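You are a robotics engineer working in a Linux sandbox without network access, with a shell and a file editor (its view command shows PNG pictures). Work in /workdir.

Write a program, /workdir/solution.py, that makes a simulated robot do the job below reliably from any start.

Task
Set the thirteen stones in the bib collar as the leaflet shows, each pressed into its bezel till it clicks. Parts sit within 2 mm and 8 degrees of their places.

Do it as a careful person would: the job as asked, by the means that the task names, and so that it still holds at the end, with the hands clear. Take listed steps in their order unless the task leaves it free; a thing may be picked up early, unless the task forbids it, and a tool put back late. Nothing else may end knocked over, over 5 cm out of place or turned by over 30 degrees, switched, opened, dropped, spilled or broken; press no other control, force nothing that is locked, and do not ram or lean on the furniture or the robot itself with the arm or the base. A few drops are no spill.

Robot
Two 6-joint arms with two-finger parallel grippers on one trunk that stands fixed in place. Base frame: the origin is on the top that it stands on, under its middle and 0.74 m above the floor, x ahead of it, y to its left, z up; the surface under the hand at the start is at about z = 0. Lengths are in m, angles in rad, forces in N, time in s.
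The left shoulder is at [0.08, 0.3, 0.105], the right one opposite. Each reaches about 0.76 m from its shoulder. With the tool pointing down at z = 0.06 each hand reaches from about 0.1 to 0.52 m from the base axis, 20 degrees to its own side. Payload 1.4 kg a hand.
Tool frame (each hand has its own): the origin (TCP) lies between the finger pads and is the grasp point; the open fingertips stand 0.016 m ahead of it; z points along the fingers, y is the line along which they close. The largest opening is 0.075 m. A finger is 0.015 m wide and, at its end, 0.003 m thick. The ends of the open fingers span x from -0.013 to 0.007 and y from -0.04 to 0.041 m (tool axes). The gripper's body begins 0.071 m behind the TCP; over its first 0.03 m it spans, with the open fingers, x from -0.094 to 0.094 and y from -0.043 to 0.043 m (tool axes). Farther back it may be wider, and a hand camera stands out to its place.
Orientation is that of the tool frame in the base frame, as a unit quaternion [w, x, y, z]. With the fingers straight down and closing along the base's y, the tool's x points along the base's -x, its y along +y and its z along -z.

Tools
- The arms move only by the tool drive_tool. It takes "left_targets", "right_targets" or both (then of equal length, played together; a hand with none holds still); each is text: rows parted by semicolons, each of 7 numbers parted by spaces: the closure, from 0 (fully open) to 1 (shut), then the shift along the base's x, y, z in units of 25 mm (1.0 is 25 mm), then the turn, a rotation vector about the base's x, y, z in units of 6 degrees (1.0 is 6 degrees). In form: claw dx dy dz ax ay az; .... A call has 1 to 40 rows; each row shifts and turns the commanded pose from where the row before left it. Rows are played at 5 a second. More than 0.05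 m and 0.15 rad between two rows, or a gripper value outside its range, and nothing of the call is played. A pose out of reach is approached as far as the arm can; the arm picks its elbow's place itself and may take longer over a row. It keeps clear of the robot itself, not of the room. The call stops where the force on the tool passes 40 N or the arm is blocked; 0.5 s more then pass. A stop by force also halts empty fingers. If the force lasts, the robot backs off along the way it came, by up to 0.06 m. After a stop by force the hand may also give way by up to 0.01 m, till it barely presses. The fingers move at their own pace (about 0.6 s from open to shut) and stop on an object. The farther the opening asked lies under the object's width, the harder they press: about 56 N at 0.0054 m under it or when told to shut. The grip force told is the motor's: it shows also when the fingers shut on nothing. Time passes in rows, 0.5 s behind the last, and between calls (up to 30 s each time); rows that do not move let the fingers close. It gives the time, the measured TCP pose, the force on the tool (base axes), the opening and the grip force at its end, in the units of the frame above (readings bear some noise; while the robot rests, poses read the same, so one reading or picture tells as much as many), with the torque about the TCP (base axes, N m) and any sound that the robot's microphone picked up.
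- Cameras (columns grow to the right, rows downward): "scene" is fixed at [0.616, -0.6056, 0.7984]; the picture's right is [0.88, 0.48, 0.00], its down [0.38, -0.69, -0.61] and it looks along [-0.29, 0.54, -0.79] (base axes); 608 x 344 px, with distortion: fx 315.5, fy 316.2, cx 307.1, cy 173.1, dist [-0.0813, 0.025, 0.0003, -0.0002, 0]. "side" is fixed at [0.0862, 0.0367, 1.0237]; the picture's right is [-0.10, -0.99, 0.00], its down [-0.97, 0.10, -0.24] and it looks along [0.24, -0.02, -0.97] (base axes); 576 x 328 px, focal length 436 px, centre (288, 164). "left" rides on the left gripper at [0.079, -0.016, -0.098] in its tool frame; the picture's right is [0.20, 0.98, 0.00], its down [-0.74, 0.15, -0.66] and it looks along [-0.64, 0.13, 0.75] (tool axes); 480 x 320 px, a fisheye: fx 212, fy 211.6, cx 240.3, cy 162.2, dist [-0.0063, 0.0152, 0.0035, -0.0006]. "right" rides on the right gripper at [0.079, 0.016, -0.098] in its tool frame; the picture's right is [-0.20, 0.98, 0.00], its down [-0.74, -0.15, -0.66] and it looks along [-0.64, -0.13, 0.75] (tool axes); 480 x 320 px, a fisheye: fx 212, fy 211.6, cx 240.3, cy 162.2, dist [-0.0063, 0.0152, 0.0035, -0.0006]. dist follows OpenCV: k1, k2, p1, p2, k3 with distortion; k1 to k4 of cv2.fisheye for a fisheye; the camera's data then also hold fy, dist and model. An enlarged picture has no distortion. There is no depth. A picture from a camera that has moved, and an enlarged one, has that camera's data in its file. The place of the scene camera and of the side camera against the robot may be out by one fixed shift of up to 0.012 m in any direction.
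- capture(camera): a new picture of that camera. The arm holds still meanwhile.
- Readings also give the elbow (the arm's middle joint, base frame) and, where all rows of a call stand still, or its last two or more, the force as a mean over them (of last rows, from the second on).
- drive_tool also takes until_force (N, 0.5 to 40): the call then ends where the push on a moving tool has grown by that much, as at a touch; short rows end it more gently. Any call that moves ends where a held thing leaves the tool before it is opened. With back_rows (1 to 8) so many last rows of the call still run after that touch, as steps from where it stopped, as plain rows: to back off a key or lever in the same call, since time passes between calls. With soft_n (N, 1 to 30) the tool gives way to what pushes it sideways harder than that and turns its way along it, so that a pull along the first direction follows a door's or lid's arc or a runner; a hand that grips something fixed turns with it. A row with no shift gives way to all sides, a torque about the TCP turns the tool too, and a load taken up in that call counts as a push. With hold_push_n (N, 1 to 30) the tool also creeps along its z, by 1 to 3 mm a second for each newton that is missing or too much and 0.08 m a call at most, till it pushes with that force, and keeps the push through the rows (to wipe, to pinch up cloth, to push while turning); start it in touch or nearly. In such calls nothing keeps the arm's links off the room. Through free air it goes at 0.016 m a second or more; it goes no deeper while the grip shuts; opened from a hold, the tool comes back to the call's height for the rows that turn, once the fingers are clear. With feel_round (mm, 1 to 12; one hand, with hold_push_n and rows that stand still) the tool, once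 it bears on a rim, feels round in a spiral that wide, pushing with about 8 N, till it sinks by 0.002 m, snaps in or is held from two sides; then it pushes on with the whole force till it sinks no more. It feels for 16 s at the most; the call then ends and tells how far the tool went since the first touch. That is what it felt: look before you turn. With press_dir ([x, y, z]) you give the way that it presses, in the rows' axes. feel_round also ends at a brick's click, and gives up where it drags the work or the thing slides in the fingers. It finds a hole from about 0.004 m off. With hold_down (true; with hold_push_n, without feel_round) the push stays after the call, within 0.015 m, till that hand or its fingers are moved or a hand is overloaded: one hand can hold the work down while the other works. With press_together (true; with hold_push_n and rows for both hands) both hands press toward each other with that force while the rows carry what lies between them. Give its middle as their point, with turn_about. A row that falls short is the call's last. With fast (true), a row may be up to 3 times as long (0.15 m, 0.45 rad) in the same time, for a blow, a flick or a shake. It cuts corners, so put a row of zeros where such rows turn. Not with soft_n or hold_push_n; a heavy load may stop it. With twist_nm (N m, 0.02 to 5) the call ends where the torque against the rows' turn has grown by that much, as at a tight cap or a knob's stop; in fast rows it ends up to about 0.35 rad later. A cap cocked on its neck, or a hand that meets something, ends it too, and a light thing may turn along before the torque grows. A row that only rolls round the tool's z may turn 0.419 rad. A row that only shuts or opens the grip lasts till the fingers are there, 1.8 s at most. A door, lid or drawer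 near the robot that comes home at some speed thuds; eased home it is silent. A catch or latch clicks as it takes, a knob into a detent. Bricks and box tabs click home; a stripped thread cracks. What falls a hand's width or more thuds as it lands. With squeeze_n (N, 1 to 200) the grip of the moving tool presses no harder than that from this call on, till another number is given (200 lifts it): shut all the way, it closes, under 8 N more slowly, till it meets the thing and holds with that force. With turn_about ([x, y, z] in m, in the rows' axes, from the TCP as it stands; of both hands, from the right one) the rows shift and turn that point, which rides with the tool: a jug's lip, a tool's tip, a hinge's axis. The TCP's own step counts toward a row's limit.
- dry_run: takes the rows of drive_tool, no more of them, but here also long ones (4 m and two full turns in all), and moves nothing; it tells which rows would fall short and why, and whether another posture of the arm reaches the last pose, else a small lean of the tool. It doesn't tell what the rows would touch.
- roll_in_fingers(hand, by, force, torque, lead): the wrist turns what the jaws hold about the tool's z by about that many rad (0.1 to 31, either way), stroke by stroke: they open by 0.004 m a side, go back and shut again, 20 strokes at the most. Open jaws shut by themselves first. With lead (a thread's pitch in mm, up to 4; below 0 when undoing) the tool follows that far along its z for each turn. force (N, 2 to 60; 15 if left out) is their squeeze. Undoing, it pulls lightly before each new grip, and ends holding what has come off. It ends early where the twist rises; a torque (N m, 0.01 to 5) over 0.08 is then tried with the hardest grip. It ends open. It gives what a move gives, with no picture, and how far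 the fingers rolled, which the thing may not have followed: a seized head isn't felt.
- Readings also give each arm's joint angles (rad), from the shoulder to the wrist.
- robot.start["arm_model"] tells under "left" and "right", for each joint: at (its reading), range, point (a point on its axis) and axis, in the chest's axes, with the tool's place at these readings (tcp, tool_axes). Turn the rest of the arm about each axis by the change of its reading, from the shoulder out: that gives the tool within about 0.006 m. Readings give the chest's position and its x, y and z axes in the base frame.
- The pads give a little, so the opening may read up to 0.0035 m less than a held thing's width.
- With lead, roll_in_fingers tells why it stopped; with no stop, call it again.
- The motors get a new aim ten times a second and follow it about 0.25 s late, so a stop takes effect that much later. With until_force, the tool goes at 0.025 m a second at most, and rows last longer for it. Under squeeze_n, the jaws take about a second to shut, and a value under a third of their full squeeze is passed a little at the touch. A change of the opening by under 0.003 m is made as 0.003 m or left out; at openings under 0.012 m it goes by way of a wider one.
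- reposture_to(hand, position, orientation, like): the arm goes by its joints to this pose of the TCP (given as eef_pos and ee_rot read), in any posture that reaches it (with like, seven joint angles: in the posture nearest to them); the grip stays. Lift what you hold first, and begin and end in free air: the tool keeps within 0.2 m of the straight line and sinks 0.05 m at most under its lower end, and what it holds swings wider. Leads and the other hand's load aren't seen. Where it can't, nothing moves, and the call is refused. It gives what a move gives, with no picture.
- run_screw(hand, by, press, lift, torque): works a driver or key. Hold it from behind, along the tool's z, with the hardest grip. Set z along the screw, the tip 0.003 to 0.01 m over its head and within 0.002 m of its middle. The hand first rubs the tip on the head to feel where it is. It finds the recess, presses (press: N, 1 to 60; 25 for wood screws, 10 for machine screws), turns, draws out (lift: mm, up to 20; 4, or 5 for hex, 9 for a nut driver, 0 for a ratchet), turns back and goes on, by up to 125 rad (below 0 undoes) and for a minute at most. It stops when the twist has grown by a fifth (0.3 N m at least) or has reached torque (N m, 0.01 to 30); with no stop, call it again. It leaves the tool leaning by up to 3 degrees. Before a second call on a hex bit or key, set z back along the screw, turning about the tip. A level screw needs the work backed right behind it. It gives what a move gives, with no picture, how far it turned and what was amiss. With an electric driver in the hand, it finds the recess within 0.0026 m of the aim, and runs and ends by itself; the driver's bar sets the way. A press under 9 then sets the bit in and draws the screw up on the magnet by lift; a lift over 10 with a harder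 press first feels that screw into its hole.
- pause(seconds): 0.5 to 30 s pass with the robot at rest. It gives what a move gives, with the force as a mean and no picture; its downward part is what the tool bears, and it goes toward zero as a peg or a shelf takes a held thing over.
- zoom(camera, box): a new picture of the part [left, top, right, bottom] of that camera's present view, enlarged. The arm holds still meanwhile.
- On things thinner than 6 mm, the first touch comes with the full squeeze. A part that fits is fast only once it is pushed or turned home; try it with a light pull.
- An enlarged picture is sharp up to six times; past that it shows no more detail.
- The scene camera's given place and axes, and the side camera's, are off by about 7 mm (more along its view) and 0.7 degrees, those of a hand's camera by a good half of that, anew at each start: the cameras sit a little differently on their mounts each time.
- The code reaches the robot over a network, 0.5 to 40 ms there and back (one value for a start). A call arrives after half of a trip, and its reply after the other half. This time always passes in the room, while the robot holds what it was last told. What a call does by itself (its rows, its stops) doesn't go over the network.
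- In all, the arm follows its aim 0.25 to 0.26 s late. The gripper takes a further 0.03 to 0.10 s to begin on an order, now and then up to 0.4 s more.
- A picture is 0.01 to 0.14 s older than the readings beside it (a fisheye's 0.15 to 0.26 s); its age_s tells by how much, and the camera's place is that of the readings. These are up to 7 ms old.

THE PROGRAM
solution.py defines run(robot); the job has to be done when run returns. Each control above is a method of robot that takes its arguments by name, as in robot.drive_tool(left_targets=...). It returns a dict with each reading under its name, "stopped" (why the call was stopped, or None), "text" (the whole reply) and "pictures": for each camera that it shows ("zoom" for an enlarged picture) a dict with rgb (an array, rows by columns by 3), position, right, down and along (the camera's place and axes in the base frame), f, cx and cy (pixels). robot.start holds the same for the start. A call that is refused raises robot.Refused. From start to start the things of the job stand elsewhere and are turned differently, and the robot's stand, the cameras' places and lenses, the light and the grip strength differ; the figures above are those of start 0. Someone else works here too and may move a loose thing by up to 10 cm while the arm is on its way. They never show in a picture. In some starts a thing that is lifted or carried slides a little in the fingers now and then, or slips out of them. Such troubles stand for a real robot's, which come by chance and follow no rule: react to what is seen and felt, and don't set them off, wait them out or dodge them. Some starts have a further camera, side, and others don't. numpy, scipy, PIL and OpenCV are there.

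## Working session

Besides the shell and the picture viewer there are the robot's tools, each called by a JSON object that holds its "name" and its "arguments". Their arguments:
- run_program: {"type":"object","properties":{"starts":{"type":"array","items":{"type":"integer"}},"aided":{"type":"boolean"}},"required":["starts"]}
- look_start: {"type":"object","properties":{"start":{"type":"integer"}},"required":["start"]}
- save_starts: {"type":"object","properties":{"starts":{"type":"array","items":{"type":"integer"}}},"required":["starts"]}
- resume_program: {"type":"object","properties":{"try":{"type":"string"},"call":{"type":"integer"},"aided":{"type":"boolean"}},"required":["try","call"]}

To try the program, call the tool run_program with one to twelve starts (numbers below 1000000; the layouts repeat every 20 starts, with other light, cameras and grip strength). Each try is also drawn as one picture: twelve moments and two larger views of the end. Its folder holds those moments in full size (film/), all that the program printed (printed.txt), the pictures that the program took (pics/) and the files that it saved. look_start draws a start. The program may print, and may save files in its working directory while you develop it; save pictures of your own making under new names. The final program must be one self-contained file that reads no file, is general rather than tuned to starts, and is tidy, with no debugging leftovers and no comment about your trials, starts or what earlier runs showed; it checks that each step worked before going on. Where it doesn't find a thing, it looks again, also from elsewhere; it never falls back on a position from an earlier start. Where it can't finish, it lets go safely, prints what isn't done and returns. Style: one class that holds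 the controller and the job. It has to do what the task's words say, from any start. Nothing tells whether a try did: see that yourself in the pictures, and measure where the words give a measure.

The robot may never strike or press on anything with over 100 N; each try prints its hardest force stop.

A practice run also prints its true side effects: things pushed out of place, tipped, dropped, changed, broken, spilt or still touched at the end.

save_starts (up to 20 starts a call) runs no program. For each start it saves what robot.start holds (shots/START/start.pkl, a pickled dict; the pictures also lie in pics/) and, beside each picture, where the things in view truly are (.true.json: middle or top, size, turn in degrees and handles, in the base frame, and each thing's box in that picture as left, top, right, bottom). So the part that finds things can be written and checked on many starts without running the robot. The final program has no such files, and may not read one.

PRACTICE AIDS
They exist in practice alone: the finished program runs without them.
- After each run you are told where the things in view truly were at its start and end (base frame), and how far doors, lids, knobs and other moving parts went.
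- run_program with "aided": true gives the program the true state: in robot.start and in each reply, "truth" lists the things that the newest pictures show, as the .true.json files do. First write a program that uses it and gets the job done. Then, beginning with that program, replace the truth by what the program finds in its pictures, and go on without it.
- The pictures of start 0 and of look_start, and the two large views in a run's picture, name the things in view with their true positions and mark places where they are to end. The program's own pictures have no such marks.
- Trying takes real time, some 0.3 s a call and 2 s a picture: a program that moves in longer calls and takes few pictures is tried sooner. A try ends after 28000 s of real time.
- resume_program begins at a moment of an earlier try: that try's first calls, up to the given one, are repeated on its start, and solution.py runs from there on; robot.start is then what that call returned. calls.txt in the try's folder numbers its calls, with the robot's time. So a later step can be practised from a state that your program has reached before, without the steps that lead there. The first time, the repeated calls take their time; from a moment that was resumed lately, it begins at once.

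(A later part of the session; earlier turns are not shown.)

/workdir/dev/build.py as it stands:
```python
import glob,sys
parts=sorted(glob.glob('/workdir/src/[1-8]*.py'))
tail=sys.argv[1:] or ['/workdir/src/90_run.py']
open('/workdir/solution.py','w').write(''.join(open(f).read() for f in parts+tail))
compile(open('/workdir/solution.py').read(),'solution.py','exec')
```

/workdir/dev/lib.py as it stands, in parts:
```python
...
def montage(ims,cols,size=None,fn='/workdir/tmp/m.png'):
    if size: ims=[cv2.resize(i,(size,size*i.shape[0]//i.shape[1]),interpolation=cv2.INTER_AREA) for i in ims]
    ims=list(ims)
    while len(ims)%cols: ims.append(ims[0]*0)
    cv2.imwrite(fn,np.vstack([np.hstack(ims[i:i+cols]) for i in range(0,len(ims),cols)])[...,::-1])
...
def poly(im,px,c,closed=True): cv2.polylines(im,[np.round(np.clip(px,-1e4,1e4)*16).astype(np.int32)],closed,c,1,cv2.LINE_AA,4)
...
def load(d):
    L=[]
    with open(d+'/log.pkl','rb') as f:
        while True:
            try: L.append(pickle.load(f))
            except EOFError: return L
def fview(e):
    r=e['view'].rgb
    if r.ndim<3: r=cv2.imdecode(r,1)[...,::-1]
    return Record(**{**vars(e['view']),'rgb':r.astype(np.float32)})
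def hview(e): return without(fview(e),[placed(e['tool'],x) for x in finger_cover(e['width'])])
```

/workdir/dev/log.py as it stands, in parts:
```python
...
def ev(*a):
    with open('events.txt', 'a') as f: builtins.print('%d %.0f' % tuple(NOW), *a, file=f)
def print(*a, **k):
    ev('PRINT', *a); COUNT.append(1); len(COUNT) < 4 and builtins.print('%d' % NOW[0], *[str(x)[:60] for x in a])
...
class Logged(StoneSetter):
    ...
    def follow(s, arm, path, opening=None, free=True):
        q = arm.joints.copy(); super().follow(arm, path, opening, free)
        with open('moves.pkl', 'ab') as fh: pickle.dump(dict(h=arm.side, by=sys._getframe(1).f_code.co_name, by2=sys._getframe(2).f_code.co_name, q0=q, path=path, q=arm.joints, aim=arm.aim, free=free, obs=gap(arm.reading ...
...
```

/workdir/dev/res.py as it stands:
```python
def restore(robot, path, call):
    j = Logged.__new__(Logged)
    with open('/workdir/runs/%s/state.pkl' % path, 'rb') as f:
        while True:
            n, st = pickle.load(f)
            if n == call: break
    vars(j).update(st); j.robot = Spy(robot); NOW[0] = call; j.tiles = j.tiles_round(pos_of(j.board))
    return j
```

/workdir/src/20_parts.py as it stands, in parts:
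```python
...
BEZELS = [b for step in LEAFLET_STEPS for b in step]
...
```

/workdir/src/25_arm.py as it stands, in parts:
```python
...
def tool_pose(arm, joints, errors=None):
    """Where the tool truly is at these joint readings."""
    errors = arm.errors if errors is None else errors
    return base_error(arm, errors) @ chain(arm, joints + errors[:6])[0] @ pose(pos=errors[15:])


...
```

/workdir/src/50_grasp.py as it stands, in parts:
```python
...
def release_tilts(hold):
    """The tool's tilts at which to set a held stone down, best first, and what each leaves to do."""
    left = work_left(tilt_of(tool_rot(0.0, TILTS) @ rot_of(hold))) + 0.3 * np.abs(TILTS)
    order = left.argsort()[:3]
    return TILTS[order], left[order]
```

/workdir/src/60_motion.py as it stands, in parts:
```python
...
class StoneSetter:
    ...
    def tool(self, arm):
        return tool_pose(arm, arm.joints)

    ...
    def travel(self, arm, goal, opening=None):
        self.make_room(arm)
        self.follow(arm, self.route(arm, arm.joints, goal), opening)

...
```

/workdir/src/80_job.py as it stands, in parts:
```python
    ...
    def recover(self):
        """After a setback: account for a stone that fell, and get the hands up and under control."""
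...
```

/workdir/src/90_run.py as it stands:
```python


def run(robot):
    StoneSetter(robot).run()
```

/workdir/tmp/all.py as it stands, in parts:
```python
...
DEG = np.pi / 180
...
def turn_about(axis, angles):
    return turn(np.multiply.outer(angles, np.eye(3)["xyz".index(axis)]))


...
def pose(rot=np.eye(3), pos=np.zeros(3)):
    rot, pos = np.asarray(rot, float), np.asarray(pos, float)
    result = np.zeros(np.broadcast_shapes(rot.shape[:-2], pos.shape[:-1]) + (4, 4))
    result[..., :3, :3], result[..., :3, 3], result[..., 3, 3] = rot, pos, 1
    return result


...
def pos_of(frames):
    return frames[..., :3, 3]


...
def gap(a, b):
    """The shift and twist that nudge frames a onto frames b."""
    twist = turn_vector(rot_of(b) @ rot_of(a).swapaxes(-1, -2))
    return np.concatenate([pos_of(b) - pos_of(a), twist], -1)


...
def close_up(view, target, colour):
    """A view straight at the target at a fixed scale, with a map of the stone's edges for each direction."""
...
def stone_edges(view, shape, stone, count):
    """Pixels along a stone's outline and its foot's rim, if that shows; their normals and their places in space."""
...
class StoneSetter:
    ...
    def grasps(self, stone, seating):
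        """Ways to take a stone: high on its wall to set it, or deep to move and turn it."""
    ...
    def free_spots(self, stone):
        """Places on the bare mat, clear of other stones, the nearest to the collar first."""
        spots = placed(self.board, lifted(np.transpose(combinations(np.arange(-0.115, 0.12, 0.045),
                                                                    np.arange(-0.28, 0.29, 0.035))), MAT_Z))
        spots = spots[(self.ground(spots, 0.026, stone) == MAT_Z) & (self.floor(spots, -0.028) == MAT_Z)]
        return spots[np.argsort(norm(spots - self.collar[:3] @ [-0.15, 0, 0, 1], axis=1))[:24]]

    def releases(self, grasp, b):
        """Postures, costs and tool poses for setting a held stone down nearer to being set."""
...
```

{"name": "run_program", "arguments": {"starts": [5,2], "aided": true}}

```text
start 5: the program ran to its end; ended at 759 s after 492 calls; force stops 0; side effects: none; picture: runs/021_start5/film.png
truly, at the start (base frame, m): teal round stone middle [0.382, 0.19, 0.018], turned -158.0 degrees; teal round stone middle [0.475, 0.2, 0.018], turned 126.0 degrees; teal round stone middle [0.352, -0.168, 0.018], turned -69.0 degrees; teal round stone middle [0.29, 0.285, 0.018], turned -159.0 degrees; red round stone middle [0.347, -0.35, 0.018], turned -120.0 degrees; red round stone middle [0.5, -0.14, 0.018], turned -48.0 degrees; yellow round stone middle [0.345, 0.168, 0.018], turned -11.0 degrees; purple hexagon stone middle [0.198, -0.056, 0.006], turned -44.0 degrees; green drop stone middle [0.23, 0.23, 0.018], turned 116.0 degrees; white oval stone middle [0.355, 0.282, 0.018], turned -80.0 degrees; white oval stone middle [0.184, 0.185, 0.006], turned -116.0 degrees; blue square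 stone middle [0.425, -0.284, 0.018], turned 177.0 degrees; blue square stone middle [0.27, -0.188, 0.018], turned 32.0 degrees; beige project board middle [0.365, -0.02, 0.009], turned -90.0 degrees; bib collar middle [0.378, -0.02, 0.015], turned -90.0 degrees; leaflet middle [0.633, 0.001, 0.133], turned -90.0 degrees
truly, at the end (base frame, m): teal round stone middle [0.348, 0.008, 0.021], turned -178.0 degrees; teal round stone middle [0.391, -0.097, 0.021], turned -84.0 degrees; teal round stone middle [0.349, -0.053, 0.021], turned -83.0 degrees; teal round stone middle [0.391, 0.053, 0.021], turned 172.0 degrees; red round stone middle [0.366, -0.079, 0.021], turned -108.0 degrees; red round stone middle [0.365, 0.034, 0.021], turned -18.0 degrees; yellow round stone middle [0.342, -0.023, 0.021], turned -73.0 degrees; purple hexagon stone middle [0.312, -0.023, 0.021], turned 30.0 degrees; green drop stone middle [0.278, -0.023, 0.021], turned -91.0 degrees; white oval stone middle [0.313, 0.011, 0.021], turned -90.0 degrees; white oval stone middle [0.314, -0.057, 0.021], turned -90.0 degrees; blue square stone middle [0.331, -0.086, 0.021], turned -180.0 degrees; blue square stone middle [0.33, 0.041, 0.021], turned 1.0 degrees; bib collar middle [0.376, -0.022, 0.015], turned -90.0 degrees; beige project board middle [0.365, -0.02, 0.009], turned -90.0 degrees
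146 trying again: the teal stone is not where it was
492 all thirteen stones clicked home
set 13 clock 759 real 1024 prints 2

start 2: the program ran to its end; ended at 880 s after 647 calls; force stops 0; side effects: none; picture: runs/021_start2/film.png
truly, at the start (base frame, m): teal round stone middle [0.404, 0.244, 0.018], turned -89.0 degrees; teal round stone middle [0.359, 0.143, 0.018], turned -14.0 degrees; teal round stone middle [0.354, -0.169, 0.018], turned 23.0 degrees; teal round stone middle [0.224, 0.2, 0.018], turned 131.0 degrees; red round stone middle [0.388, -0.258, 0.018], turned 172.0 degrees; red round stone middle [0.402, -0.185, 0.018], turned -28.0 degrees; yellow round stone middle [0.398, 0.195, 0.018], turned 29.0 degrees; purple hexagon stone middle [0.231, -0.291, 0.018], turned -176.0 degrees; green drop stone middle [0.259, 0.369, 0.018], turned 16.0 degrees; white oval stone middle [0.301, 0.39, 0.006], turned -77.0 degrees; white oval stone middle [0.18, 0.19, 0.018], turned -43.0 degrees; blue square stone middle [0.337, -0.275, 0.018], turned 123.0 degrees; blue square stone middle [0.299, -0.328, 0.006], turned -12.0 degrees; beige project board middle [0.315, 0.03, 0.009], turned -90.0 degrees; bib collar middle [0.328, 0.03, 0.015], turned -90.0 degrees; leaflet middle [0.573, 0.03, 0.133], turned -90.0 degrees
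truly, at the end (base frame, m): teal round stone middle [0.346, 0.103, 0.021], turned -106.0 degrees; teal round stone middle [0.302, -0.002, 0.021], turned -66.0 degrees; teal round stone middle [0.344, -0.046, 0.021], turned 47.0 degrees; teal round stone middle [0.303, 0.06, 0.021], turned 113.0 degrees; red round stone middle [0.318, -0.028, 0.021], turned -153.0 degrees; red round stone middle [0.32, 0.086, 0.021], turned -98.0 degrees; yellow round stone middle [0.296, 0.029, 0.021], turned -6.0 degrees; purple hexagon stone middle [0.231, -0.291, 0.018], turned -177.0 degrees; green drop stone middle [0.259, 0.369, 0.018], turned 16.0 degrees; white oval stone middle [0.301, 0.39, 0.006], turned -77.0 degrees; white oval stone middle [0.18, 0.19, 0.018], turned -43.0 degrees; blue square stone middle [0.286, 0.093, 0.021], turned 89.0 degrees; blue square stone middle [0.299, -0.328, 0.006], turned -12.0 degrees; bib collar middle [0.33, 0.029, 0.015], turned -91.0 degrees; beige project board middle [0.315, 0.03, 0.009], turned -90.0 degrees; leaflet middle [0.573, 0.03, 0.133], turned -90.0 degrees
356 trying again: no hand can take the blue stone
366 trying again: no hand can take the blue stone
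376 trying again: no hand can take the blue stone
set 8 clock 880 real 1198 prints 31
```

```bash
cd /workdir && grep -v "pressed at\|heard\| hold \|inspect\| pick " runs/021_start5/events.txt | cut -c1-150 | sed -n 4,100p; grep -h "pressed at" runs/021_start*/events.txt | cut -c1-100
```

```text
114 204 ===== 3 teal
120 207    ! dry_run None ["the arm would meet the robot's body; short by"]
127 220    touch 1 0.9 [ 0.9  0.4  0.3 -0.   0.1  0.2] [1.0, 0.1, 8.1]
129 222    settle 1 [ 0.1  0.1  1.1  0.   0.  -0.4]
131 225   picked w 14.6 sup [0.83, 0.77] off [-0.1  0.  -1.1]
135 229   collar [0.94] [-0.2  0.6 -0.7 -0.1 -0.2  0. ] miss [ 0.2 -2.8 24.6] err [-0.5 -0.9 -0.4] yaw 0 truetilt 0
137 232   collar [0.92] [ 0.4  0.  -1.1 -0.2 -0.2 -0.1] miss [ 0.1 -0.6  0. ] err [ 0.3 -0.7 -1. ] yaw 0 truetilt 0
142 240   press True 3
142 240 ===== 2 teal
146 245 PRINT trying again: the teal stone is not where it was
159 260    touch 1 0.1 [ 0.8 -0.2 -0.4  0.1 -0.1 -0.1] [2.3, 0.1, 5.8]
162 265    settle 2 [ 0.7  0.   1.   0.   0.  -0. ]
164 268   picked w 14.4 sup [0.8, 0.78] off [-0.6  0.  -1. ]
168 271   collar [0.96] [-1.2 -0.8 -1.  -0.1 -0.1 -0.1] miss [ 1.4  0.1 23.5] err [-0.  -0.2 -0.5] yaw 0 truetilt 0
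170 274   collar [0.93] [-0.6 -0.1 -1.2 -0.1 -0.2 -0. ] miss [ 0.1 -0.2 -0.2] err [-0.3 -0.5 -0.2] yaw 0 truetilt 0
175 282   press True 3
175 282 ===== 1 teal
188 300    touch 1 0.6 [ 0.3  1.  -0.   0.1 -0.2  0.3] [2.5, 2.1, 5.9]
191 305    settle 2 [ 1.3 -0.1  0.8  0.1 -0.2 -0.2]
193 308   picked w 14.6 sup [0.77, 0.78] off [-1.2  0.  -0.8]
197 311   collar [0.94] [-1.  -1.3 -0.3 -0.1  0.   0.4] miss [ 0.   0.3 24. ] err [0.6 0.6 0. ] yaw 0 truetilt 0
199 313   collar [0.91] [-0.1 -0.3 -0.1 -0.   0.   0. ] miss [-0.  -0.1 -0. ] err [ 0.6  0.2 -0. ] yaw 0 truetilt 0
204 322   press True 3
204 322 ===== 0 teal
220 344    touch 1 1.6 [ 0.2  0.7  0.9 -0.1  0.   0.1] [5.3, 0.3, 6.7]
224 351    settle 3 [-0.8 -0.7  0.   0.  -0.2  0. ]
226 355   picked w 14.6 sup [0.8, 0.73] off [ 1.  0. -0.]
231 367   collar [0.87] [ 1.1 -1.3 -0.4  0.2 -0.1 -0.2] miss [-2.8 -2.4 24. ] err [-0.5  0.7  0. ] yaw 0 truetilt 1
233 369   collar [0.85] [ 1.3  1.1 -0.9  0.  -0.2 -0.3] miss [-0.7  0.6  0.1] err [-0.4  0.7  0.1] yaw 0 truetilt 1
240 380   press True 5
240 380 ===== 6 red
253 411    touch 1 1.8 [ 1.   0.4  1.1  0.3 -0.7  0. ] [5.4, 1.4, 6.0]
255 414    settle 1 [-0.5  0.1 -0.9  0.1  0.  -0.1]
257 417   picked w 14.6 sup [0.77, 0.69] off [0.1 0.  0.9]
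261 420   collar [0.97] [-2.4 -0.2  0.1  0.1 -0.  -0.1] miss [ 1.8  1.3 23.9] err [ 0.4 -0.8 -1.1] yaw 0 truetilt 1
263 423   collar [0.97] [ 0.5  0.7 -0.2  0.1 -0.  -0.4] miss [-0.1 -0.7 -0.5] err [ 0.5 -0.6 -0.5] yaw 0 truetilt 1
268 431   press True 3
268 431 ===== 4 yellow
280 448    touch 1 -0.2 [-0.3  1.2 -0.7 -0.1 -0.1  0.1] [0.9, -0.8, 6.3]
282 450    settle 1 [-0.2 -0.3 -0.1  0.1  0.2 -0.2]
284 454   picked w 14.4 sup [0.77, 0.72] off [0.1 0.  0.1]
288 458   collar [0.97] [ 0.1 -0.7 -0.7  0.  -0.   0. ] miss [ 0.5 -0.1 23.7] err [ 0.1 -0.5 -0.3] yaw 0 truetilt 2
290 461   collar [0.95] [-0.6  0.5 -1.5  0.1  0.1 -0. ] miss [ 0.2 -0.9 -0.3] err [ 0.8 -1.3 -0.3] yaw 0 truetilt 1
295 468   press True 3
295 468 ===== 5 red
307 486    touch 1 1.8 [ 0.3 -0.   1.1  0.   0.3  0.1] [1.9, -0.2, 6.0]
309 489    settle 1 [ 0.6  0.4 -1.  -0.1 -0.  -0.2]
311 492   picked w 14.6 sup [0.8, 0.77] off [-0.5  0.   1. ]
315 496   collar [0.94] [-1.   0.2  0.1 -0.   0.1  0.2] miss [ 2.9 -1.6 21.3] err [-0.5  0.6  0.3] yaw 0 truetilt 1
317 499   collar [0.95] [ 0.  -0.6 -0.3 -0.   0.1 -0. ] miss [ 0.2 -0.3  0.7] err [-0.2 -0.   0.7] yaw 0 truetilt 1
322 507   press True 3
322 507 ===== 8 blue
327 510    ! dry_run None ["the arm would meet the robot's body; short by"]
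334 523    touch 1 -0.0 [-0.4 -0.9 -0.6  0.   0.1  0. ] [0.9, 1.3, 6.7]
336 526    settle 1 [ 0.3  1.   0.7  0.1 -0.3  0.1]
338 529   picked w 14.8 sup [0.82, 0.8] off [-0.9  0.  -0.7]
342 533   collar [0.91] [ 0.4  0.6  0.4  0.1  0.  -0. ] miss [-0.4 -2.7 22.7] err [ 0.6  0.3 -0.3] yaw 0 truetilt 0
344 535   collar [0.86] [ 0.3 -0.   0.3  0.   0.  -0.3] miss [-0.1 -0.1  0.6] err [ 1.  -0.1 -0.4] yaw 1 truetilt 1
349 543   press True 3
349 543 ===== 7 blue
361 558    touch 1 1.9 [-0.2  0.   1.2  0.1 -0.2  0.1] [3.2, -0.4, 5.5]
363 561    settle 1 [-1.  -0.3 -1.   0.  -0.1 -0.1]
365 564   picked w 14.8 sup [0.82, 0.81] off [0.9 0.  1. ]
369 568   collar [0.91] [-0.4 -0.5 -0.3 -0.1  0.1  0. ] miss [ 1.3 -0.7 24. ] err [ 1.1 -0.2 -1. ] yaw 0 truetilt 0
371 570   collar [0.89] [ 0.1 -0.2 -0.2 -0.1  0.1  0.1] miss [ 1.  -0.2 -0.8] err [ 0.9  0.4 -0.8] yaw -0 truetilt 0
376 578   press True 3
376 578 ===== 10 white
388 594    touch 1 0.4 [ 0.2  0.  -0.2  0.   0.2 -0. ] [-0.3, -0.3, 5.8]
390 596    settle 1 [-0.3 -0.1 -0.1 -0.2  0.  -0.1]
392 599   picked w 14.4 sup [0.84, 0.8] off [0.3 0.  0.1]
396 603   collar [0.84] [ 0.   0.8 -1.  -0.2  0.2 -0. ] miss [ 0.6 -0.3 23.9] err [ 0.8 -0.3 -1.1] yaw -0 truetilt 0
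398 606   collar [0.78] [ 1.   0.3 -0.8 -0.3  0.2  0.5] miss [ 0.7  0.1 -0.6] err [ 1.   1.1 -0.6] yaw -1 truetilt 1
403 613   press True 3
403 613 ===== 9 white
415 631    touch 1 0.1 [-0.1 -0.5 -0.5 -0.  -0.2 -0.1] [0.3, 1.7, 9.9]
417 633    settle 1 [-0.3 -0.5  0.5 -0.2 -0.2  0. ]
419 637   picked w 14.6 sup [0.84, 0.72] off [ 0.   0.  -0.5]
423 641   collar [0.76] [-1.1 -2.3 -0.4 -0.5  0.1 -0.2] miss [ 1.5  3.4 21.4] err [ 0.6  0.5 -0.6] yaw -0 truetilt 1
425 644   collar [0.62] [-1.1  0.1 -1.4 -0.5  0.4  0.3] miss [ 0.6  0.2 -0.3] err [ 1.2  0.3 -0.3] yaw 0 truetilt 0
430 651   press True 3
430 651 ===== 11 green
436 656    ! dry_run None ["the arm would meet the robot's body; short by"]
443 668    touch 1 0.8 [ 0.1  0.3  0.2 -0.2 -0.1 -0. ] [0.3, 0.6, 8.9]
445 671    settle 1 [-1.  -0.3 -0.5 -0.2 -0.2  0.1]
447 674   picked w 19.4 sup [0.78, 0.59] off [0.9 0.  0.5]
452 685   collar [0.87] [ 0.6  0.6 -1.8 -0.  -0.5  0. ] miss [-1.5 -1.3 26.3] err [ 0.2 -1.2 -0.7] yaw 1 truetilt 0
454 688   collar [0.9] [ 1.2  1.3 -1.9  0.  -0.8  0.9] miss [ 0.3 -0.3  0.2] err [ 1.  -0.3  0.2] yaw 1 truetilt 1
459 696   press True 3
459 696 ===== 12 purple
474 731    touch 1 -1.2 [-1.5  0.3 -1.7 -0.3 -0.  -0.2] [0.6, -1.4, 5.0]
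476 734    settle 1 [-0.6 -0.5  0.   0.  -0.  -0.2]
478 737   picked w 18.2 sup [0.86, 0.71] off [-0.7  0.  -0. ]
482 742   collar [0.92] [-0.3  0.4 -1.1  0.1 -0.  -0. ] miss [ 0.7  3.4 17.3] err [ 0.3 -0.6 -0.7] yaw -0 truetilt 1
484 744   collar [0.94] [-1.1 -1.3 -1.8  0.2 -0.  -0.3] miss [1.9 1.3 2.1] err [ 0.5 -0.7 -0.9] yaw 0 truetilt 0
486 746   collar [0.95] [-0.2  0.  -1.8  0.1 -0.1 -0.1] miss [ 0.3 -0.4 -0.6] err [-0.1  0.6 -0.6] yaw 0 truetilt 0
491 754   press True 3
492 759 PRINT all thirteen stones clicked home
142 236    pressed at [ 0.2  0.2 -1.3] [-0.5, 0.1, 17.2]
169 269    pressed at [-0.1 -0.3 -1.3] [-1.1, 1.1, 17.5]
196 304    pressed at [ 0.7 -0.8 -1.4] [-1.4, 0.8, 17.5]
224 342    pressed at [ 0.   0.1 -1.8] [-1.2, -1.5, 16.5]
251 379    pressed at [-1.3 -1.4 -2.2] [1.0, 0.4, 18.4]
289 432    pressed at [ 1.2 -0.1 -1.2] [-2.6, 0.9, 17.2]
316 468    pressed at [-0.8  0.7 -1.5] [0.7, 0.2, 17.8]
345 509    pressed at [-0.  -0.4 -1.8] [0.9, 2.7, 15.3]
141 238    pressed at [ 1.5 -1.2 -3.6] [0.2, -0.4, 17.7]
174 280    pressed at [ 1.  -0.6 -3.8] [3.2, -3.5, 18.7]
203 320    pressed at [ 1.8  0.3 -1.6] [2.3, 3.0, 17.7]
239 378    pressed at [ -6.8   4.4 -10.5] [-0.2, 1.6, 25.7]
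267 429    pressed at [ 0.  -3.  -1.9] [-0.9, -1.2, 16.4]
294 467    pressed at [ 0.1 -0.7 -4.2] [1.5, -0.8, 18.1]
321 505    pressed at [ 0.6 -0.2 -1.2] [-0.9, 0.5, 17.4]
348 542    pressed at [ 2.  -0.3 -1.9] [-1.0, -2.2, 13.7]
375 577    pressed at [ 0.8 -1.  -1.8] [-0.4, 0.2, 17.8]
402 612    pressed at [ 0.6  1.2 -3.9] [0.3, -1.2, 16.5]
429 650    pressed at [ 0.2  2.  -4.3] [-0.2, 1.3, 16.4]
458 694    pressed at [-3.   0.5 -4.3] [-1.1, 2.2, 16.1]
490 753    pressed at [-1.1  0.3 -4.8] [0.0, 0.5, 16.3]
```

```bash
cd /workdir && grep "miss\|settle\|touch" runs/021_start2/events.txt | cut -c1-130 | head -40; grep -A12 "===== 7" runs/021_start2/events.txt | cut -c1-150
```

```text
128 218    touch 1 2.0 [-0.6  0.4  1.3 -0.2 -0.1  0. ] [3.0, -0.4, 5.9]
130 221    settle 1 [ 1.2 -0.3 -1.  -0.1 -0.1 -0.1]
136 227   collar [0.93] [-1.4  0.6  0.1  0.   0.  -0.1] miss [ 1.1 -2.  23.2] err [-0.7 -0.   0.2] yaw 0 truetilt 0
138 230   collar [0.93] [ 0.2  0.2 -0.2 -0.  -0.  -0.4] miss [-0.4 -0.2  0.7] err [-1.2  0.7  0.7] yaw 0 truetilt 0
155 251    touch 1 1.0 [-0.3 -0.6  0.4  0.1  0.2  0. ] [-1.4, 0.6, 8.6]
157 254    settle 1 [ 0.9  1.1 -0.4 -0.  -0.  -0.3]
163 260   collar [0.98] [ 0.2 -0.6  0.1 -0.   0.1 -0. ] miss [ 0.3  1.3 23.4] err [-0.1 -0.  -0.6] yaw 0 truetilt 0
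165 263   collar [0.96] [ 0.   0.5 -0.  -0.1  0.   0. ] miss [ 0.  -0.2 -0.5] err [ 0.6 -0.5 -0.5] yaw 0 truetilt 0
182 285    touch 1 1.3 [-0.7 -0.7  0.7 -0.2 -0.2  0. ] [1.6, -0.3, 6.2]
184 288    settle 1 [ 0.3  0.6  0.1 -0.1  0.   0. ]
190 295   collar [0.9] [ 1.  -0.7  0.4 -0.1  0.2  0. ] miss [-0.7  1.2 22. ] err [-0.2  0.5  0. ] yaw 0 truetilt 0
192 298   collar [0.88] [ 0.7 -1.1  0.2 -0.1  0.2  0.3] miss [-0.1  0.2  0.6] err [0.4 0.5 0.6] yaw 0 truetilt 0
210 324    touch 1 0.8 [0.2 1.3 0.2 0.1 0.1 0.1] [1.8, 1.7, 6.5]
212 327    settle 1 [-0.3 -1.  -0.9 -0.2  0.1 -0.2]
218 332   collar [0.93] [-1.3 -1.5 -0.  -0.2  0.1  0.3] miss [ 1.2  1.6 21.8] err [ 0.4  1.7 -0.2] yaw 0 truetilt 0
220 335   collar [0.91] [-0.  -0.7 -0.  -0.3  0.1 -0.4] miss [-0.1  1.3 -0.4] err [-1.1  1.1 -0.4] yaw 0 truetilt 0
236 357    touch 1 1.6 [-0.6  0.7  0.9  0.2 -0.2 -0.2] [6.2, 2.2, 5.9]
239 362    settle 2 [-0.3  0.8 -0.5 -0.  -0.1 -0.2]
245 370   collar [0.94] [ 1.2  2.   0.3  0.4 -0.  -0.1] miss [-0.4 -4.4 21.6] err [ 1.1 -0.3 -0.4] yaw 0 truetilt 1
247 372   collar [0.9] [ 0.4  0.9 -0.3  0.4  0.  -0. ] miss [-0.  -0.8 -0.1] err [ 1.6 -0.6 -0.1] yaw 0 truetilt 0
265 400    touch 1 2.0 [-0.2 -1.1  1.2 -0.   0.   0. ] [3.4, -0.4, 5.5]
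269 407    settle 3 [-0.7  0.1 -1.   0.   0.1  0. ]
275 413   collar [0.93] [ 0.5 -0.   0.2 -0.1  0.3 -0.2] miss [ 0.   1.3 25.2] err [-0.4  3.3  1.2] yaw 0 truetilt 0
277 416   collar [0.91] [-0.5 -0.1  0.1 -0.2  0.2 -0.1] miss [ 0.6 -0.2  4. ] err [0.2 2.8 1. ] yaw 0 truetilt 0
279 418   collar [0.92] [ 0.  -0.2 -0.1 -0.2  0.3  0. ] miss [-0.9  0.1  3.9] err [-0.3  3.1  0.9] yaw 0 truetilt 0
281 421   collar [0.9] [ 0.5  0.6 -0.1 -0.2  0.3  0.1] miss [-0.7 -0.1  3.9] err [-0.1  2.9  0.9] yaw 0 truetilt 0
283 423   collar [0.9] [ 1.1  0.4 -0.2 -0.1  0.2  0.1] miss [ 0.3 -1.2  3.9] err [-0.1  2.8  0.9] yaw 0 truetilt 1
285 425   collar [0.91] [-0.1  0.2  0.1 -0.1  0.2  0.1] miss [0.4 0.1 3.8] err [0.  3.1 0.8] yaw 0 truetilt 1
302 450    touch 1 1.4 [ 0.3  0.6  0.8 -0.1  0.   0.2] [2.3, 0.0, 5.9]
304 452    settle 1 [-0.9  0.1 -0.2 -0.   0.1  0.1]
310 459   collar [0.93] [-2.3 -2.2 -0.3 -0.1  0.4  0.1] miss [ 3.3  5.2 24.4] err [-0.1  0.3 -0.6] yaw 0 truetilt 1
312 462   collar [0.85] [ 0.8 -0.5 -0.7 -0.   0.4 -0.7] miss [0.3 0.5 0. ] err [-0.   0.7  0. ] yaw 0 truetilt 1
329 485    touch 1 1.2 [ 0.5  0.1  0.6 -0.2 -0.  -0. ] [1.7, -0.1, 8.0]
333 492    settle 3 [ 0.1 -0.5 -0.  -0.1  0.2 -0. ]
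339 500   collar [0.9] [-0.7  2.1 -0.   0.2  0.3  0.2] miss [ 1.8 -0.1 25.4] err [0.9 0.8 0.4] yaw -0 truetilt 1
341 502   collar [0.86] [-0.2 -0.1  0.   0.3  0.3 -0. ] miss [0.1 0.  0.4] err [ 0.2 -0.   0.4] yaw -0 truetilt 1
346 510 ===== 7 blue
356 523  inspect [ 296.4 -330.8    6. ] tilt 180 worth [0.97, 0.99] err [-2.6 -2.8  0. ] yaw 0 truetilt 180
356 523 PRINT trying again: no hand can take the blue stone
366 535  inspect [ 296.5 -331.     6. ] tilt 180 worth [0.98, 0.99] err [-2.5 -3.   0. ] yaw 0 truetilt 180
366 535 PRINT trying again: no hand can take the blue stone
376 547  inspect [ 296.5 -331.     6. ] tilt 180 worth [0.98, 1.0] err [-2.5 -3.   0. ] yaw 1 truetilt 180
376 547 PRINT trying again: no hand can take the blue stone
386 559  inspect [ 296.3 -331.     6. ] tilt 180 worth [0.98, 1.0] err [-2.7 -3.   0. ] yaw 0 truetilt 180
386 559 PRINT trying again: no hand can take the blue stone
396 571  inspect [ 296.5 -331.1    6. ] tilt 180 worth [0.99, 0.84] err [-2.5 -3.1  0. ] yaw 1 truetilt 180
396 571 PRINT trying again: no hand can take the blue stone
406 584  inspect [ 296.5 -330.9    6. ] tilt 180 worth [0.98, 1.0] err [-2.5 -2.9  0. ] yaw 0 truetilt 180
406 584 PRINT trying again: no hand can take the blue stone
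```

```bash
cd /workdir && sed -n '/===== 4 yellow/,/===== 5/p' runs/021_start2/events.txt | cut -c1-150 | grep -v "miss"; cat > tmp/mv.py <<'E'
exec(open('/workdir/dev/lib.py').read())
def moves(d):
    L=[]
    with open(d+'/moves.pkl','rb') as f:
        while True:
            try: L.append(pickle.load(f))
            except EOFError: return L
def state(d,call):
    j=StoneSetter.__new__(StoneSetter)
    with open(d+'/state.pkl','rb') as f:
        while True:
            n,st=pickle.load(f)
            if n==call: break
    vars(j).update(st); return j
E
cat > tmp/a1.py <<'E'
exec(open('/workdir/tmp/mv.py').read())
np.set_printoptions(precision=1)
j=state('runs/021_start5',204); a=j.arms[1]
for m in moves('runs/021_start5'):
    if 226<=m['call']<=240: print(m['call'],m['by'],m['by2'],np.degrees(m['q']).round(),gap(tool_pose(a,m['path'][-1]),tool_pose(a,m['q']))*np.r_[[1e3]*3,[57.3]*3])
j=state('runs/021_start2',346); b=BEZELS[7]
e=[e for e in load('runs/021_start2') if e['call']==356][0]
t=[t for t in e['truth'] if t['name'].startswith('blue') and t['tilt']>90][0]
s=Record(shape='square',colour='blue',score=2,doubt=0,floor=0.,pose=pose(turn_about('z',(t['yaw']+90)*DEG)@turn_about('y',np.pi),[.2964,-.3308,.006]))
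j.loose=[x for x in j.loose if x.colour!='blue']+[s]
print(pos_of(inv(j.board)@s.pose)*1e3,[(x.colour,round(float(x.score),1),pos_of(x.pose)*1e3) for x in j.loose if norm(pos_of(x.pose-s.pose))<.08])
G=list(j.grasps(s,False)); print(len(G))
for g in sorted(G,key=lambda g:g.cost+release_tilts(g.hold)[1][0])[:25:3]:
    print(g.arm.side,'tilt',np.degrees(np.arcsin(-g.tool[2,0])).round(),'%.2f'%g.cost,np.degrees(release_tilts(g.hold)[0]),release_tilts(g.hold)[1],j.releases(g,b)[1].min(),len(j.free_spots(s)))
E
python3 tmp/a1.py
```

```text
252 380 ===== 4 yellow
261 393  inspect [399.1 197.   18. ] tilt 0 worth [0.84] err [1.1 2.  0. ] yaw 0 truetilt 0
262 393  pick left seating tilt 0 w 15.5 level True cost 0.00 [16. 30. 88. 61. 89.  6.]
265 400    touch 1 2.0 [-0.2 -1.1  1.2 -0.   0.   0. ] [3.4, -0.4, 5.5]
269 407    settle 3 [-0.7  0.1 -1.   0.   0.1  0. ]
271 410   picked w 14.7 sup [0.78, 0.71] off [0.8 0.  1. ]
274 413   hold [ 0.9  2.7 -0.5 -0.   0.   0. ] [0.56] w 14.7
289 432 heard drive_tool snap [-2.6, 0.9, 17.2] [1.1, 0.3, 0.1]
289 432    pressed at [ 1.2 -0.1 -1.2] [-2.6, 0.9, 17.2]
290 433   press True 3
290 433 ===== 5 red
226 rise rise [-2. 43. 62. 74. 88. 49.] [ 0.  -0.7  0.4  0.   0.  -0.2]
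229 travel deliver [  56.   54.   39.   82.   89. -103.] [ 0.5  3.5  0.9  0.9 -0.7 -0.1]
232 lower insert [  55.   56.   42.   79.   89. -103.] [ 0.1 -1.2  2.8 -0.1 -0.2 -0.2]
235 rise rise [  55.   55.   37.   81.   89. -103.] [ 5.5  8.4  2.8  2.  -1.5  0. ]
236 lower press [  56.   50.   51.   73.   90. -103.] [-1.  -1.2  1.5 -0.7  0.1  0.2]
240 rise rise [  56.   50.   50.   75.   89. -103.] [ 2.  -1.2  2.9 -0.2 -0.5 -0.2]
[ -20.1 -360.8    6. ] [('purple', 1.9, array([ 234.4, -297. ,   18. ])), ('white', 1.3, array([ 307.8, -334.3,    6. ])), ('blue', 2.0, array([ 296.4, -330.8,    6. ]))]
0
```

```bash
cd /workdir && cat > tmp/a2.py <<'E'
exec(open('/workdir/tmp/mv.py').read())
np.set_printoptions(precision=1)
j=state('runs/021_start5',204)
for a in j.arms: print(np.degrees(a.errors[:6]),np.degrees(a.limits.T), np.degrees(a.lag[:12]).round(2).tolist(),a.lag[12:]*1e3)
for m in moves('runs/021_start5'):
    if m['h']=='right' and np.degrees(m['aim'][3])>78: print(m['call'],np.degrees(m['aim']),np.degrees(m['aim']-m['q']))
L=load('runs/021_start2'); ims=[]
for e in L:
    if e['call'] in (274,136,339):
        c=close_up(hview(e),pos_of(e['stone'].pose),e['stone'].colour); im=u8(c)
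        poly(im,stone_edges(c,e['stone'].shape,e['stone'].pose,72)[0][:72],(255,0,0)); ims.append(im)
    if e['call'] in (350,351): ims.append(cv2.resize(u8(fview(e)),(384,384)))
montage(ims,5,256)
E
python3 tmp/a2.py
```

```text
[ 0.  -0.1  0.6  2.1  1.1 -6.1] [[-148.  -88.    2.  -88.    2. -118.]
 [ 173.  118.  175.   88.  178.  118.]] [0.01, 0.01, -0.11, 0.08, -0.0, 0.0, 0.2, 0.57, 0.35, 0.24, 0.19, 0.1] [ 1.4 -0.6  0.6]
[-0.   0.2  0.4 -2.7 -0.9  2. ] [[-148.  -88.    2.  -88.    2. -118.]
 [ 173.  118.  175.   88.  178.  118.]] [-0.01, 0.06, -0.06, -0.06, 0.06, -0.02, 0.16, 0.54, 0.42, 0.21, 0.15, 0.18] [ 0.4  1.3 -0.3]
3 [-12.1  -4.2 100.3  83.3  90.2  -0.2] [-0.3 -0.2  0.   0.3  0.1 -0.3]
11 [ -9.6 -12.4 107.8  85.   89.8  -0.2] [ 0.2 -0.6  0.6  0.1 -0.2 -0.1]
13 [ 19.6  -5.1 101.7  83.6  89.9   0.2] [ 0.2  0.6 -0.7 -0.2  0.2  0.2]
15 [48.8  1.3 95.3 83.2 90.2 -0. ] [ 0.4  0.5 -0.3 -0.4  0.4  0.2]
17 [-12.2  -4.  100.5  83.3  90.2   0.2] [-0.5 -0.  -0.1 -0.  -0.2 -0.4]
44 [46.  37.3 56.7 85.7 89.8 -0.2] [ 0.3  0.2  0.6 -0.6  0.2  0.2]
60 [19.9 25.4 78.  80.7 70.6 78.6] [-0.2  0.6 -0.3 -0.1  0.3  0.4]
64 [ 71.9  25.3  78.7  80.3 109.9 -78.7] [ 0.3  0.6 -0.4 -0.3  0.6 -0.4]
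66 [-10.5  -1.8  99.2  85.5  90.3  -0.5] [ 0.1 -0.2  0.4  0.  -0.3  0.8]
75 [-10.5  -1.8  98.5  85.5  90.7  -0.4] [ 0.1 -0.1 -0.4  0.3  0.   0.3]
87 [77.6 22.3 66.3 82.8 89.7 -3.7] [ 0.3  0.7 -0.4  0.1  0.2 -0.2]
90 [48.3  3.6 89.8 78.3 90.1 -2.8] [ 0.  -0.5  0.7 -0.4  0.  -0. ]
93 [35.2 28.8 53.4 80.3 89.8 -2. ] [-0.2  1.  -0.9 -0.1 -0.1  0.2]
96 [70.8  0.3 86.  85.6 89.6 -4.2] [ 0.3  0.  -0.   0.   0.1  0.1]
99 [25.8 -4.  90.9 85.4 90.3 -2.1] [-0.5 -0.3  0.5 -0.2 -0.1 -0.1]
102 [17.  13.9 78.8 79.7 90.1 -1.6] [-0.3  1.1 -0.9 -0.3 -0.1 -0. ]
104 [-10.4  -1.7  99.2  85.4  90.6  -0.5] [-0.1 -0.4  0.6  0.1  0.1 -0.1]
110 [ -8.1 -25.3 109.5  78.3  91.3   0.1] [ 0.4 -0.1  0.3 -0.3  0.2  0.2]
113 [-5.  10.3 83.5 79.2 90.4 -1.3] [ 0.5  0.8 -0.7 -0.2  0.   0.3]
115 [-10.4  -1.7  99.2  85.5  90.4  -0.5] [ 0.1 -0.5  0.6  0.2  0.   0.3]
206 [-10.4  -2.   99.3  85.5  90.6  -0.9] [-0.4 -0.5  0.7 -0.3 -0.1 -0.5]
244 [11.4 46.3 55.8 79.9 83.2 94.9] [ 0.2  0.2  0.5 -0.3 -0.3 -0. ]
251 [ 14.8  48.7  53.2  81.4  90.2 100.9] [ 0.   1.  -0.5  0.3 -0.   0.1]
257 [ 14.7  47.8  52.6  81.9  90.3 101. ] [ 0.1 -0.1 -0.8  0.5  0.1 -0.3]
259 [41.6 43.4 60.8 78.8 90.2 99.1] [ 0.1  0.8  0.3 -0.1  0.2 -0.5]
265 [41.5 41.6 61.3 78.1 90.3 99.5] [ 0.1 -0.8 -0.6  0.4  0.   0.1]
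269 [-10.4  -2.   99.4  85.5  90.3  -0.9] [-0.3 -0.7  0.8  0.2 -0.1 -0.3]
340 [46.9 49.6 50.  83.1 90.2 45.1] [ 0.4  1.5 -1.2  0.6  0.3  0.4]
346 [46.7 48.9 50.  82.7 90.1 44.6] [-0.   0.5 -1.6  0.9  0.1  0. ]
347 [46.6 48.7 53.3 79.5 90.1 44.5] [ 0.   0.3  0.9 -0.9  0.1 -0.1]
349 [46.6 48.9 51.3 81.1 90.5 44.6] [ 0.1  0.6 -1.2  0.7  0.5  0.1]
350 [46.4 48.  46.3 85.7 90.1 44.5] [ 0.  -0.3 -1.7  0.8  0.1  0.1]
377 [-10.4  -2.1  99.3  85.5  90.7  -0.9] [-0.2 -0.8  0.7  0.1  0.  -0.2]
469 [-10.4  -0.9  98.4  85.5  90.7  -0.5] [-0.3  0.1 -0.1  0.1  0.3 -0. ]
```

View /workdir/tmp/m.png

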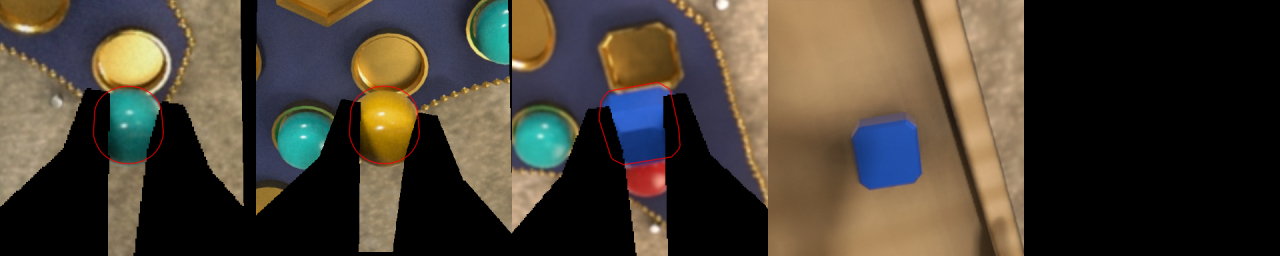

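```bash
cd /workdir && cat > tmp/a2.py <<'E'
exec(open('/workdir/tmp/mv.py').read())
np.set_printoptions(precision=1)
for m in moves('runs/021_start5'):
    if m['h']=='left' and (225<m['call']<241 or 450<m['call']<460): print(m['call'],m['by'],np.degrees(m['aim']),np.degrees(m['aim']-m['q']),m['obs']*np.r_[[1e3]*3,[57.3]*3])
    if m['call']==235: print(np.degrees(m['path']))
for d in ('runs/021_start5','runs/021_start2'):
  for by in ('travel','park','rise','lower'):
    R=[]
    for m in moves(d):
        if m['free'] and m['by']==by and m['call']>60: R.append(m['J']@(m['q']-m['path'][-1]))
    R=np.array(R)*np.r_[[1e3]*3,[57.3]*3]; print(by,len(R),'rms',np.sqrt((R**2).mean(0)),'med',np.median(np.abs(R),0)*1.48,'mean',R.mean(0))
E
python3 tmp/a2.py; sed -n 230,242p runs/021_start5/calls.txt | cut -c1-330
```

```text
226 rise [-1.8 42.  61.2 73.8 88.3 48.8] [ 0.1 -0.6 -0.3  0.2  0.  -0.1] [ 2.4 -1.4  6.6  0.  -0.7 -0.2]
229 travel [  55.8   55.6   38.    83.8   88.8 -102.9] [ 0.   1.3 -1.2  2.2 -0.  -0.2] [-1.6  3.8 -5.4  1.8  1.2 -0.2]
232 lower [  55.3   56.8   42.    78.8   88.9 -103.4] [-0.1  0.8  0.3 -0.4 -0.1 -0.1] [ 2.2 -0.3 -7.5  0.5  0.5 -0. ]
235 rise [  55.4   55.    36.9   83.8   89.2 -103.4] [-0.  -0.4 -0.2  2.8 -0.  -0.2] [-4.3  8.3  3.7  1.8  1.3 -0.1]
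[[  55.4   55.9   41.    79.8   89.1 -103.3]
 [  55.4   56.4   38.1   82.2   89.1 -103.3]
 [  55.4   56.1   36.8   83.4   89.1 -103.3]
 [  55.4   55.6   36.9   83.4   89.1 -103.4]]
236 lower [  55.8   49.1   52.    71.9   89.3 -103. ] [ 0.1 -0.9  1.2 -1.4 -0.3  0.3] [ 1.3 -3.3  3.2 -1.1 -0.4  0.1]
240 rise [  55.8   50.6   49.7   75.4   88.8 -102.7] [ 0.1  0.3  0.1 -0.  -0.6 -0. ] [-0.5 -2.  -2.6 -0.   0.7 -0.2]
453 lower [ 64.   23.3  98.   56.   89.1 -95.2] [ 0.1  0.4  1.2 -1.2  0.1 -0.1] [ 0.4 -0.2 -5.7  0.4  0.1 -0.2]
456 rise [ 63.8  21.   92.9  62.1  88.9 -95.3] [ 0.  -0.6 -0.2  0.1  0.   0. ] [ 1.6 -2.6  6.1 -0.6 -0.3 -0. ]
457 lower [ 64.3  22.7  96.6  57.9  88.9 -94.9] [ 0.2  0.7  0.4 -0.4 -0.1  0.1] [-0.5 -0.9 -4.7  0.6  0.4 -0.1]
459 rise [ 64.3  21.   94.5  60.7  88.6 -94.8] [ 0.1 -0.8 -0.7  0.5 -0.5  0.1] [-0.1 -4.5  9.3 -1.1  0.1 -0. ]
travel 69 rms [1.  1.3 1.5 0.2 0.3 0.2] med [0.8 1.2 1.5 0.2 0.3 0.2] mean [-0.2 -0.3 -0.1  0.   0.   0. ]
park 16 rms [0.9 0.9 0.8 0.2 0.2 0.2] med [0.9 0.8 1.1 0.1 0.2 0.3] mean [ 0.4 -0.3  0.3 -0.1 -0.1 -0.1]
rise 48 rms [1.1 1.4 2.1 0.3 0.3 0.1] med [0.6 1.  2.7 0.2 0.2 0.1] mean [ 0.3 -0.  -0.7 -0.   0.  -0. ]
lower 17 rms [0.7 0.5 1.3 0.1 0.2 0.2] med [0.8 0.4 1.4 0.1 0.2 0.1] mean [ 0.3  0.2 -0.2  0.   0.   0.1]
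travel 137 rms [1.  0.9 1.2 0.2 0.2 0.1] med [0.9 0.9 1.2 0.2 0.3 0.2] mean [-0.1 -0.1  0.4  0.1  0.1  0. ]
park 13 rms [1.4 1.  0.7 0.2 0.2 0.2] med [1.9 1.  0.8 0.3 0.2 0.1] mean [-0.4 -0.1  0.4  0.1  0.  -0.1]
rise 28 rms [0.9 1.  1.7 0.2 0.2 0.1] med [0.8 1.  1.6 0.1 0.2 0.1] mean [ 0.2 -0.2 -0.7  0.   0.1 -0. ]
lower 13 rms [0.7 0.7 1.2 0.1 0.1 0.1] med [0.7 0.6 1.3 0.1 0.2 0.1] mean [-0.1  0.   0.7  0.1  0.   0. ]
230 366.6 s zoom
231 367.0 s zoom
232 369.2 s drive_tool
233 369.2 s zoom
234 370.5 s drive_tool
235 372.1 s drive_tool
236 374.0 s drive_tool
237 375.7 s drive_tool
238 376.8 s drive_tool
239 377.9 s drive_tool
240 379.6 s drive_tool
241 381.2 s drive_tool
242 389.7 s drive_tool
```

```bash
cd /workdir && cat > dev/d5.py <<'E'
def run(robot):
    j = restore(robot, '021_start5', 114); arm = j.arms[0]
    for q in ([55, 45, 37, 76, 89, -103], [55, 45, 37, 76, 89, 0], [30, 20, 80, 76, 89, -103], [55, 45, 37, 76, 89, 103]):
        q = np.array(q) * DEG; j.travel(arm, q, .02); out = []
        for p in (80, 82, 84, 86):
            q[3] = p * DEG
            try: j.follow(arm, np.array([q]), free=False)
            except Setback as e: ev(e); j.recover(); continue
            ev(np.degrees(arm.aim), np.degrees(arm.joints), np.degrees(j.robot.last['left_joint angles'])[arm.used], j.robot.last['left_force'], j.robot.last['left_moment'])
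E
python3 dev/build.py dev/log.py dev/res.py dev/d5.py
```

```text
(no output)
```

{"name": "resume_program", "arguments": {"try": "021_start5", "call": 114}}

```text
start 5: the program ran to its end; ended at 246 s after 21 calls; force stops 0; side effects: none; picture: runs/022_start5/film.png
truly, at the start (base frame, m): teal round stone middle [0.382, 0.19, 0.018], turned -158.0 degrees; teal round stone middle [0.475, 0.2, 0.018], turned 126.0 degrees; teal round stone middle [0.352, -0.168, 0.018], turned -69.0 degrees; teal round stone middle [0.29, 0.285, 0.018], turned -159.0 degrees; red round stone middle [0.347, -0.35, 0.018], turned -120.0 degrees; red round stone middle [0.5, -0.14, 0.018], turned -48.0 degrees; yellow round stone middle [0.345, 0.168, 0.018], turned -11.0 degrees; purple hexagon stone middle [0.198, -0.056, 0.006], turned -44.0 degrees; green drop stone middle [0.23, 0.23, 0.018], turned 116.0 degrees; white oval stone middle [0.355, 0.282, 0.018], turned -80.0 degrees; white oval stone middle [0.184, 0.185, 0.006], turned -116.0 degrees; blue square stone middle [0.425, -0.284, 0.018], turned 177.0 degrees; blue square stone middle [0.27, -0.188, 0.018], turned 32.0 degrees; beige project board middle [0.365, -0.02, 0.009], turned -90.0 degrees; bib collar middle [0.378, -0.02, 0.015], turned -90.0 degrees; leaflet middle [0.633, 0.001, 0.133], turned -90.0 degrees
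truly, at the end (base frame, m): teal round stone middle [0.382, 0.19, 0.018], turned -158.0 degrees; teal round stone middle [0.475, 0.2, 0.018], turned 126.0 degrees; teal round stone middle [0.352, -0.168, 0.018], turned -69.0 degrees; teal round stone middle [0.29, 0.285, 0.018], turned -159.0 degrees; red round stone middle [0.347, -0.35, 0.018], turned -120.0 degrees; red round stone middle [0.5, -0.14, 0.018], turned -48.0 degrees; yellow round stone middle [0.345, 0.168, 0.018], turned -11.0 degrees; purple hexagon stone middle [0.198, -0.056, 0.006], turned -44.0 degrees; green drop stone middle [0.23, 0.23, 0.018], turned 116.0 degrees; white oval stone middle [0.355, 0.282, 0.018], turned -80.0 degrees; white oval stone middle [0.184, 0.185, 0.006], turned -116.0 degrees; blue square stone middle [0.425, -0.284, 0.018], turned 177.0 degrees; blue square stone middle [0.27, -0.188, 0.018], turned 32.0 degrees; bib collar middle [0.378, -0.02, 0.015], turned -90.0 degrees; beige project board middle [0.365, -0.02, 0.009], turned -90.0 degrees; leaflet middle [0.633, 0.001, 0.133], turned -90.0 degrees
```

```bash
cd /workdir && cat runs/022_start5/events.txt
```

```text
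117 215 [  55.    45.2   37.    80.3   88.8 -103.1] [  54.8   45.4   36.3   80.6   88.9 -102.8] [  54.8   46.    35.4   80.9   88.9 -102.9] [4.4, -7.9, 4.1] [0.09, 0.02, 0.06]
118 216 [  55.2   44.5   37.2   82.3   89.1 -103.1] [  55.1   44.9   38.3   81.4   89.1 -102.9] [  55.    45.7   36.9   82.    89.  -103. ] [3.4, -4.7, 2.4] [0.03, 0.0, 0.04]
119 217 [  54.9   45.5   36.6   84.3   88.9 -103. ] [  54.9   44.7   37.2   81.6   89.  -102.9] [  54.8   45.4   36.    82.1   88.9 -103. ] [-3.1, 3.8, -2.6] [-0.23, -0.17, 0.02]
120 218 [  55.2   45.5   36.6   86.3   89.  -103.1] [  55.1   44.8   37.8   81.9   88.9 -103.1] [  55.    45.6   36.5   82.5   88.9 -103.1] [-4.4, 5.0, -3.9] [-0.34, -0.23, 0.03]
122 224 [55.2 44.5 37.  80.3 89.1  0.1] [55.2 45.4 37.2 80.  89.   0.1] [55.1 46.1 35.9 80.6 89.   0. ] [3.3, -6.2, 2.4] [0.04, 0.03, -0.03]
123 224 [54.7 44.5 36.6 82.3 89.  -0.1] [54.9 44.8 36.1 81.9 88.9  0.1] [54.9 45.1 35.6 82.  88.9  0. ] [-2.3, 2.3, -2.2] [-0.12, -0.03, -0.01]
124 225 [55.1 45.4 37.2 84.3 89.1 -0.1] [55.1 45.2 37.4 81.7 89.   0.2] [55.1 45.8 36.3 82.2 89.   0.1] [-3.6, 6.6, -4.0] [-0.27, -0.13, -0.03]
125 226 [54.7 44.5 36.6 86.3 89.  -0.1] [55.  44.7 37.4 82.2 89.   0.1] [54.9 45.4 36.3 82.6 89.   0. ] [-2.6, 2.6, -3.2] [-0.34, -0.2, 0.05]
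127 231 [  29.7   19.5   80.2   80.3   89.  -103.1] [  29.9   20.2   80.1   79.9   88.8 -102.9] [  29.9   20.5   79.8   80.    88.9 -102.8] [1.5, -2.9, 0.0] [0.01, -0.03, 0.03]
128 232 [  30.2   19.5   79.6   82.3   89.2 -103.1] [  30.2   20.1   79.8   82.1   88.9 -102.8] [  30.2   20.5   79.4   82.1   88.9 -102.8] [-0.5, 0.6, -0.9] [-0.02, -0.04, 0.01]
129 233 [  29.7   19.5   80.2   84.3   89.1 -103.1] [  30.    20.    80.    83.8   89.  -102.9] [  30.    20.4   79.6   84.    89.  -102.8] [2.3, -2.6, 0.6] [0.0, -0.04, -0.03]
130 234 [  30.1   20.    79.8   86.3   89.  -103.1] [  30.1   20.1   80.    86.2   89.  -103.1] [  30.1   20.4   79.6   86.2   89.  -103. ] [-2.2, 1.5, -1.5] [0.0, -0.02, 0.0]
132 243 [ 55.   44.5  37.2  80.3  88.9 103.1] [ 55.   45.3  36.9  80.3  89.1 103.1] [ 54.9  45.9  35.8  80.8  89.  102.9] [3.6, -4.5, 2.0] [0.03, -0.01, -0.03]
133 244 [ 54.9  44.5  37.2  82.3  88.9 103. ] [ 54.9  45.1  36.8  81.6  88.9 103. ] [ 54.8  45.8  35.7  82.1  88.9 102.9] [-0.2, 0.2, 0.0] [-0.06, -0.04, -0.01]
134 245 [ 55.2  44.5  37.2  84.3  89.2 103. ] [ 55.1  44.8  37.8  81.7  89.  103. ] [ 55.   45.7  36.3  82.4  89.  102.9] [3.7, -4.3, 1.1] [-0.18, -0.09, -0.03]
135 246 [ 54.9  45.4  36.6  86.3  89.1 103.1] [ 54.9  45.5  36.2  82.1  88.9 102.9] [ 54.8  46.1  35.3  82.4  88.9 102.9] [-1.3, 1.4, -1.7] [-0.36, -0.25, -0.04]
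```

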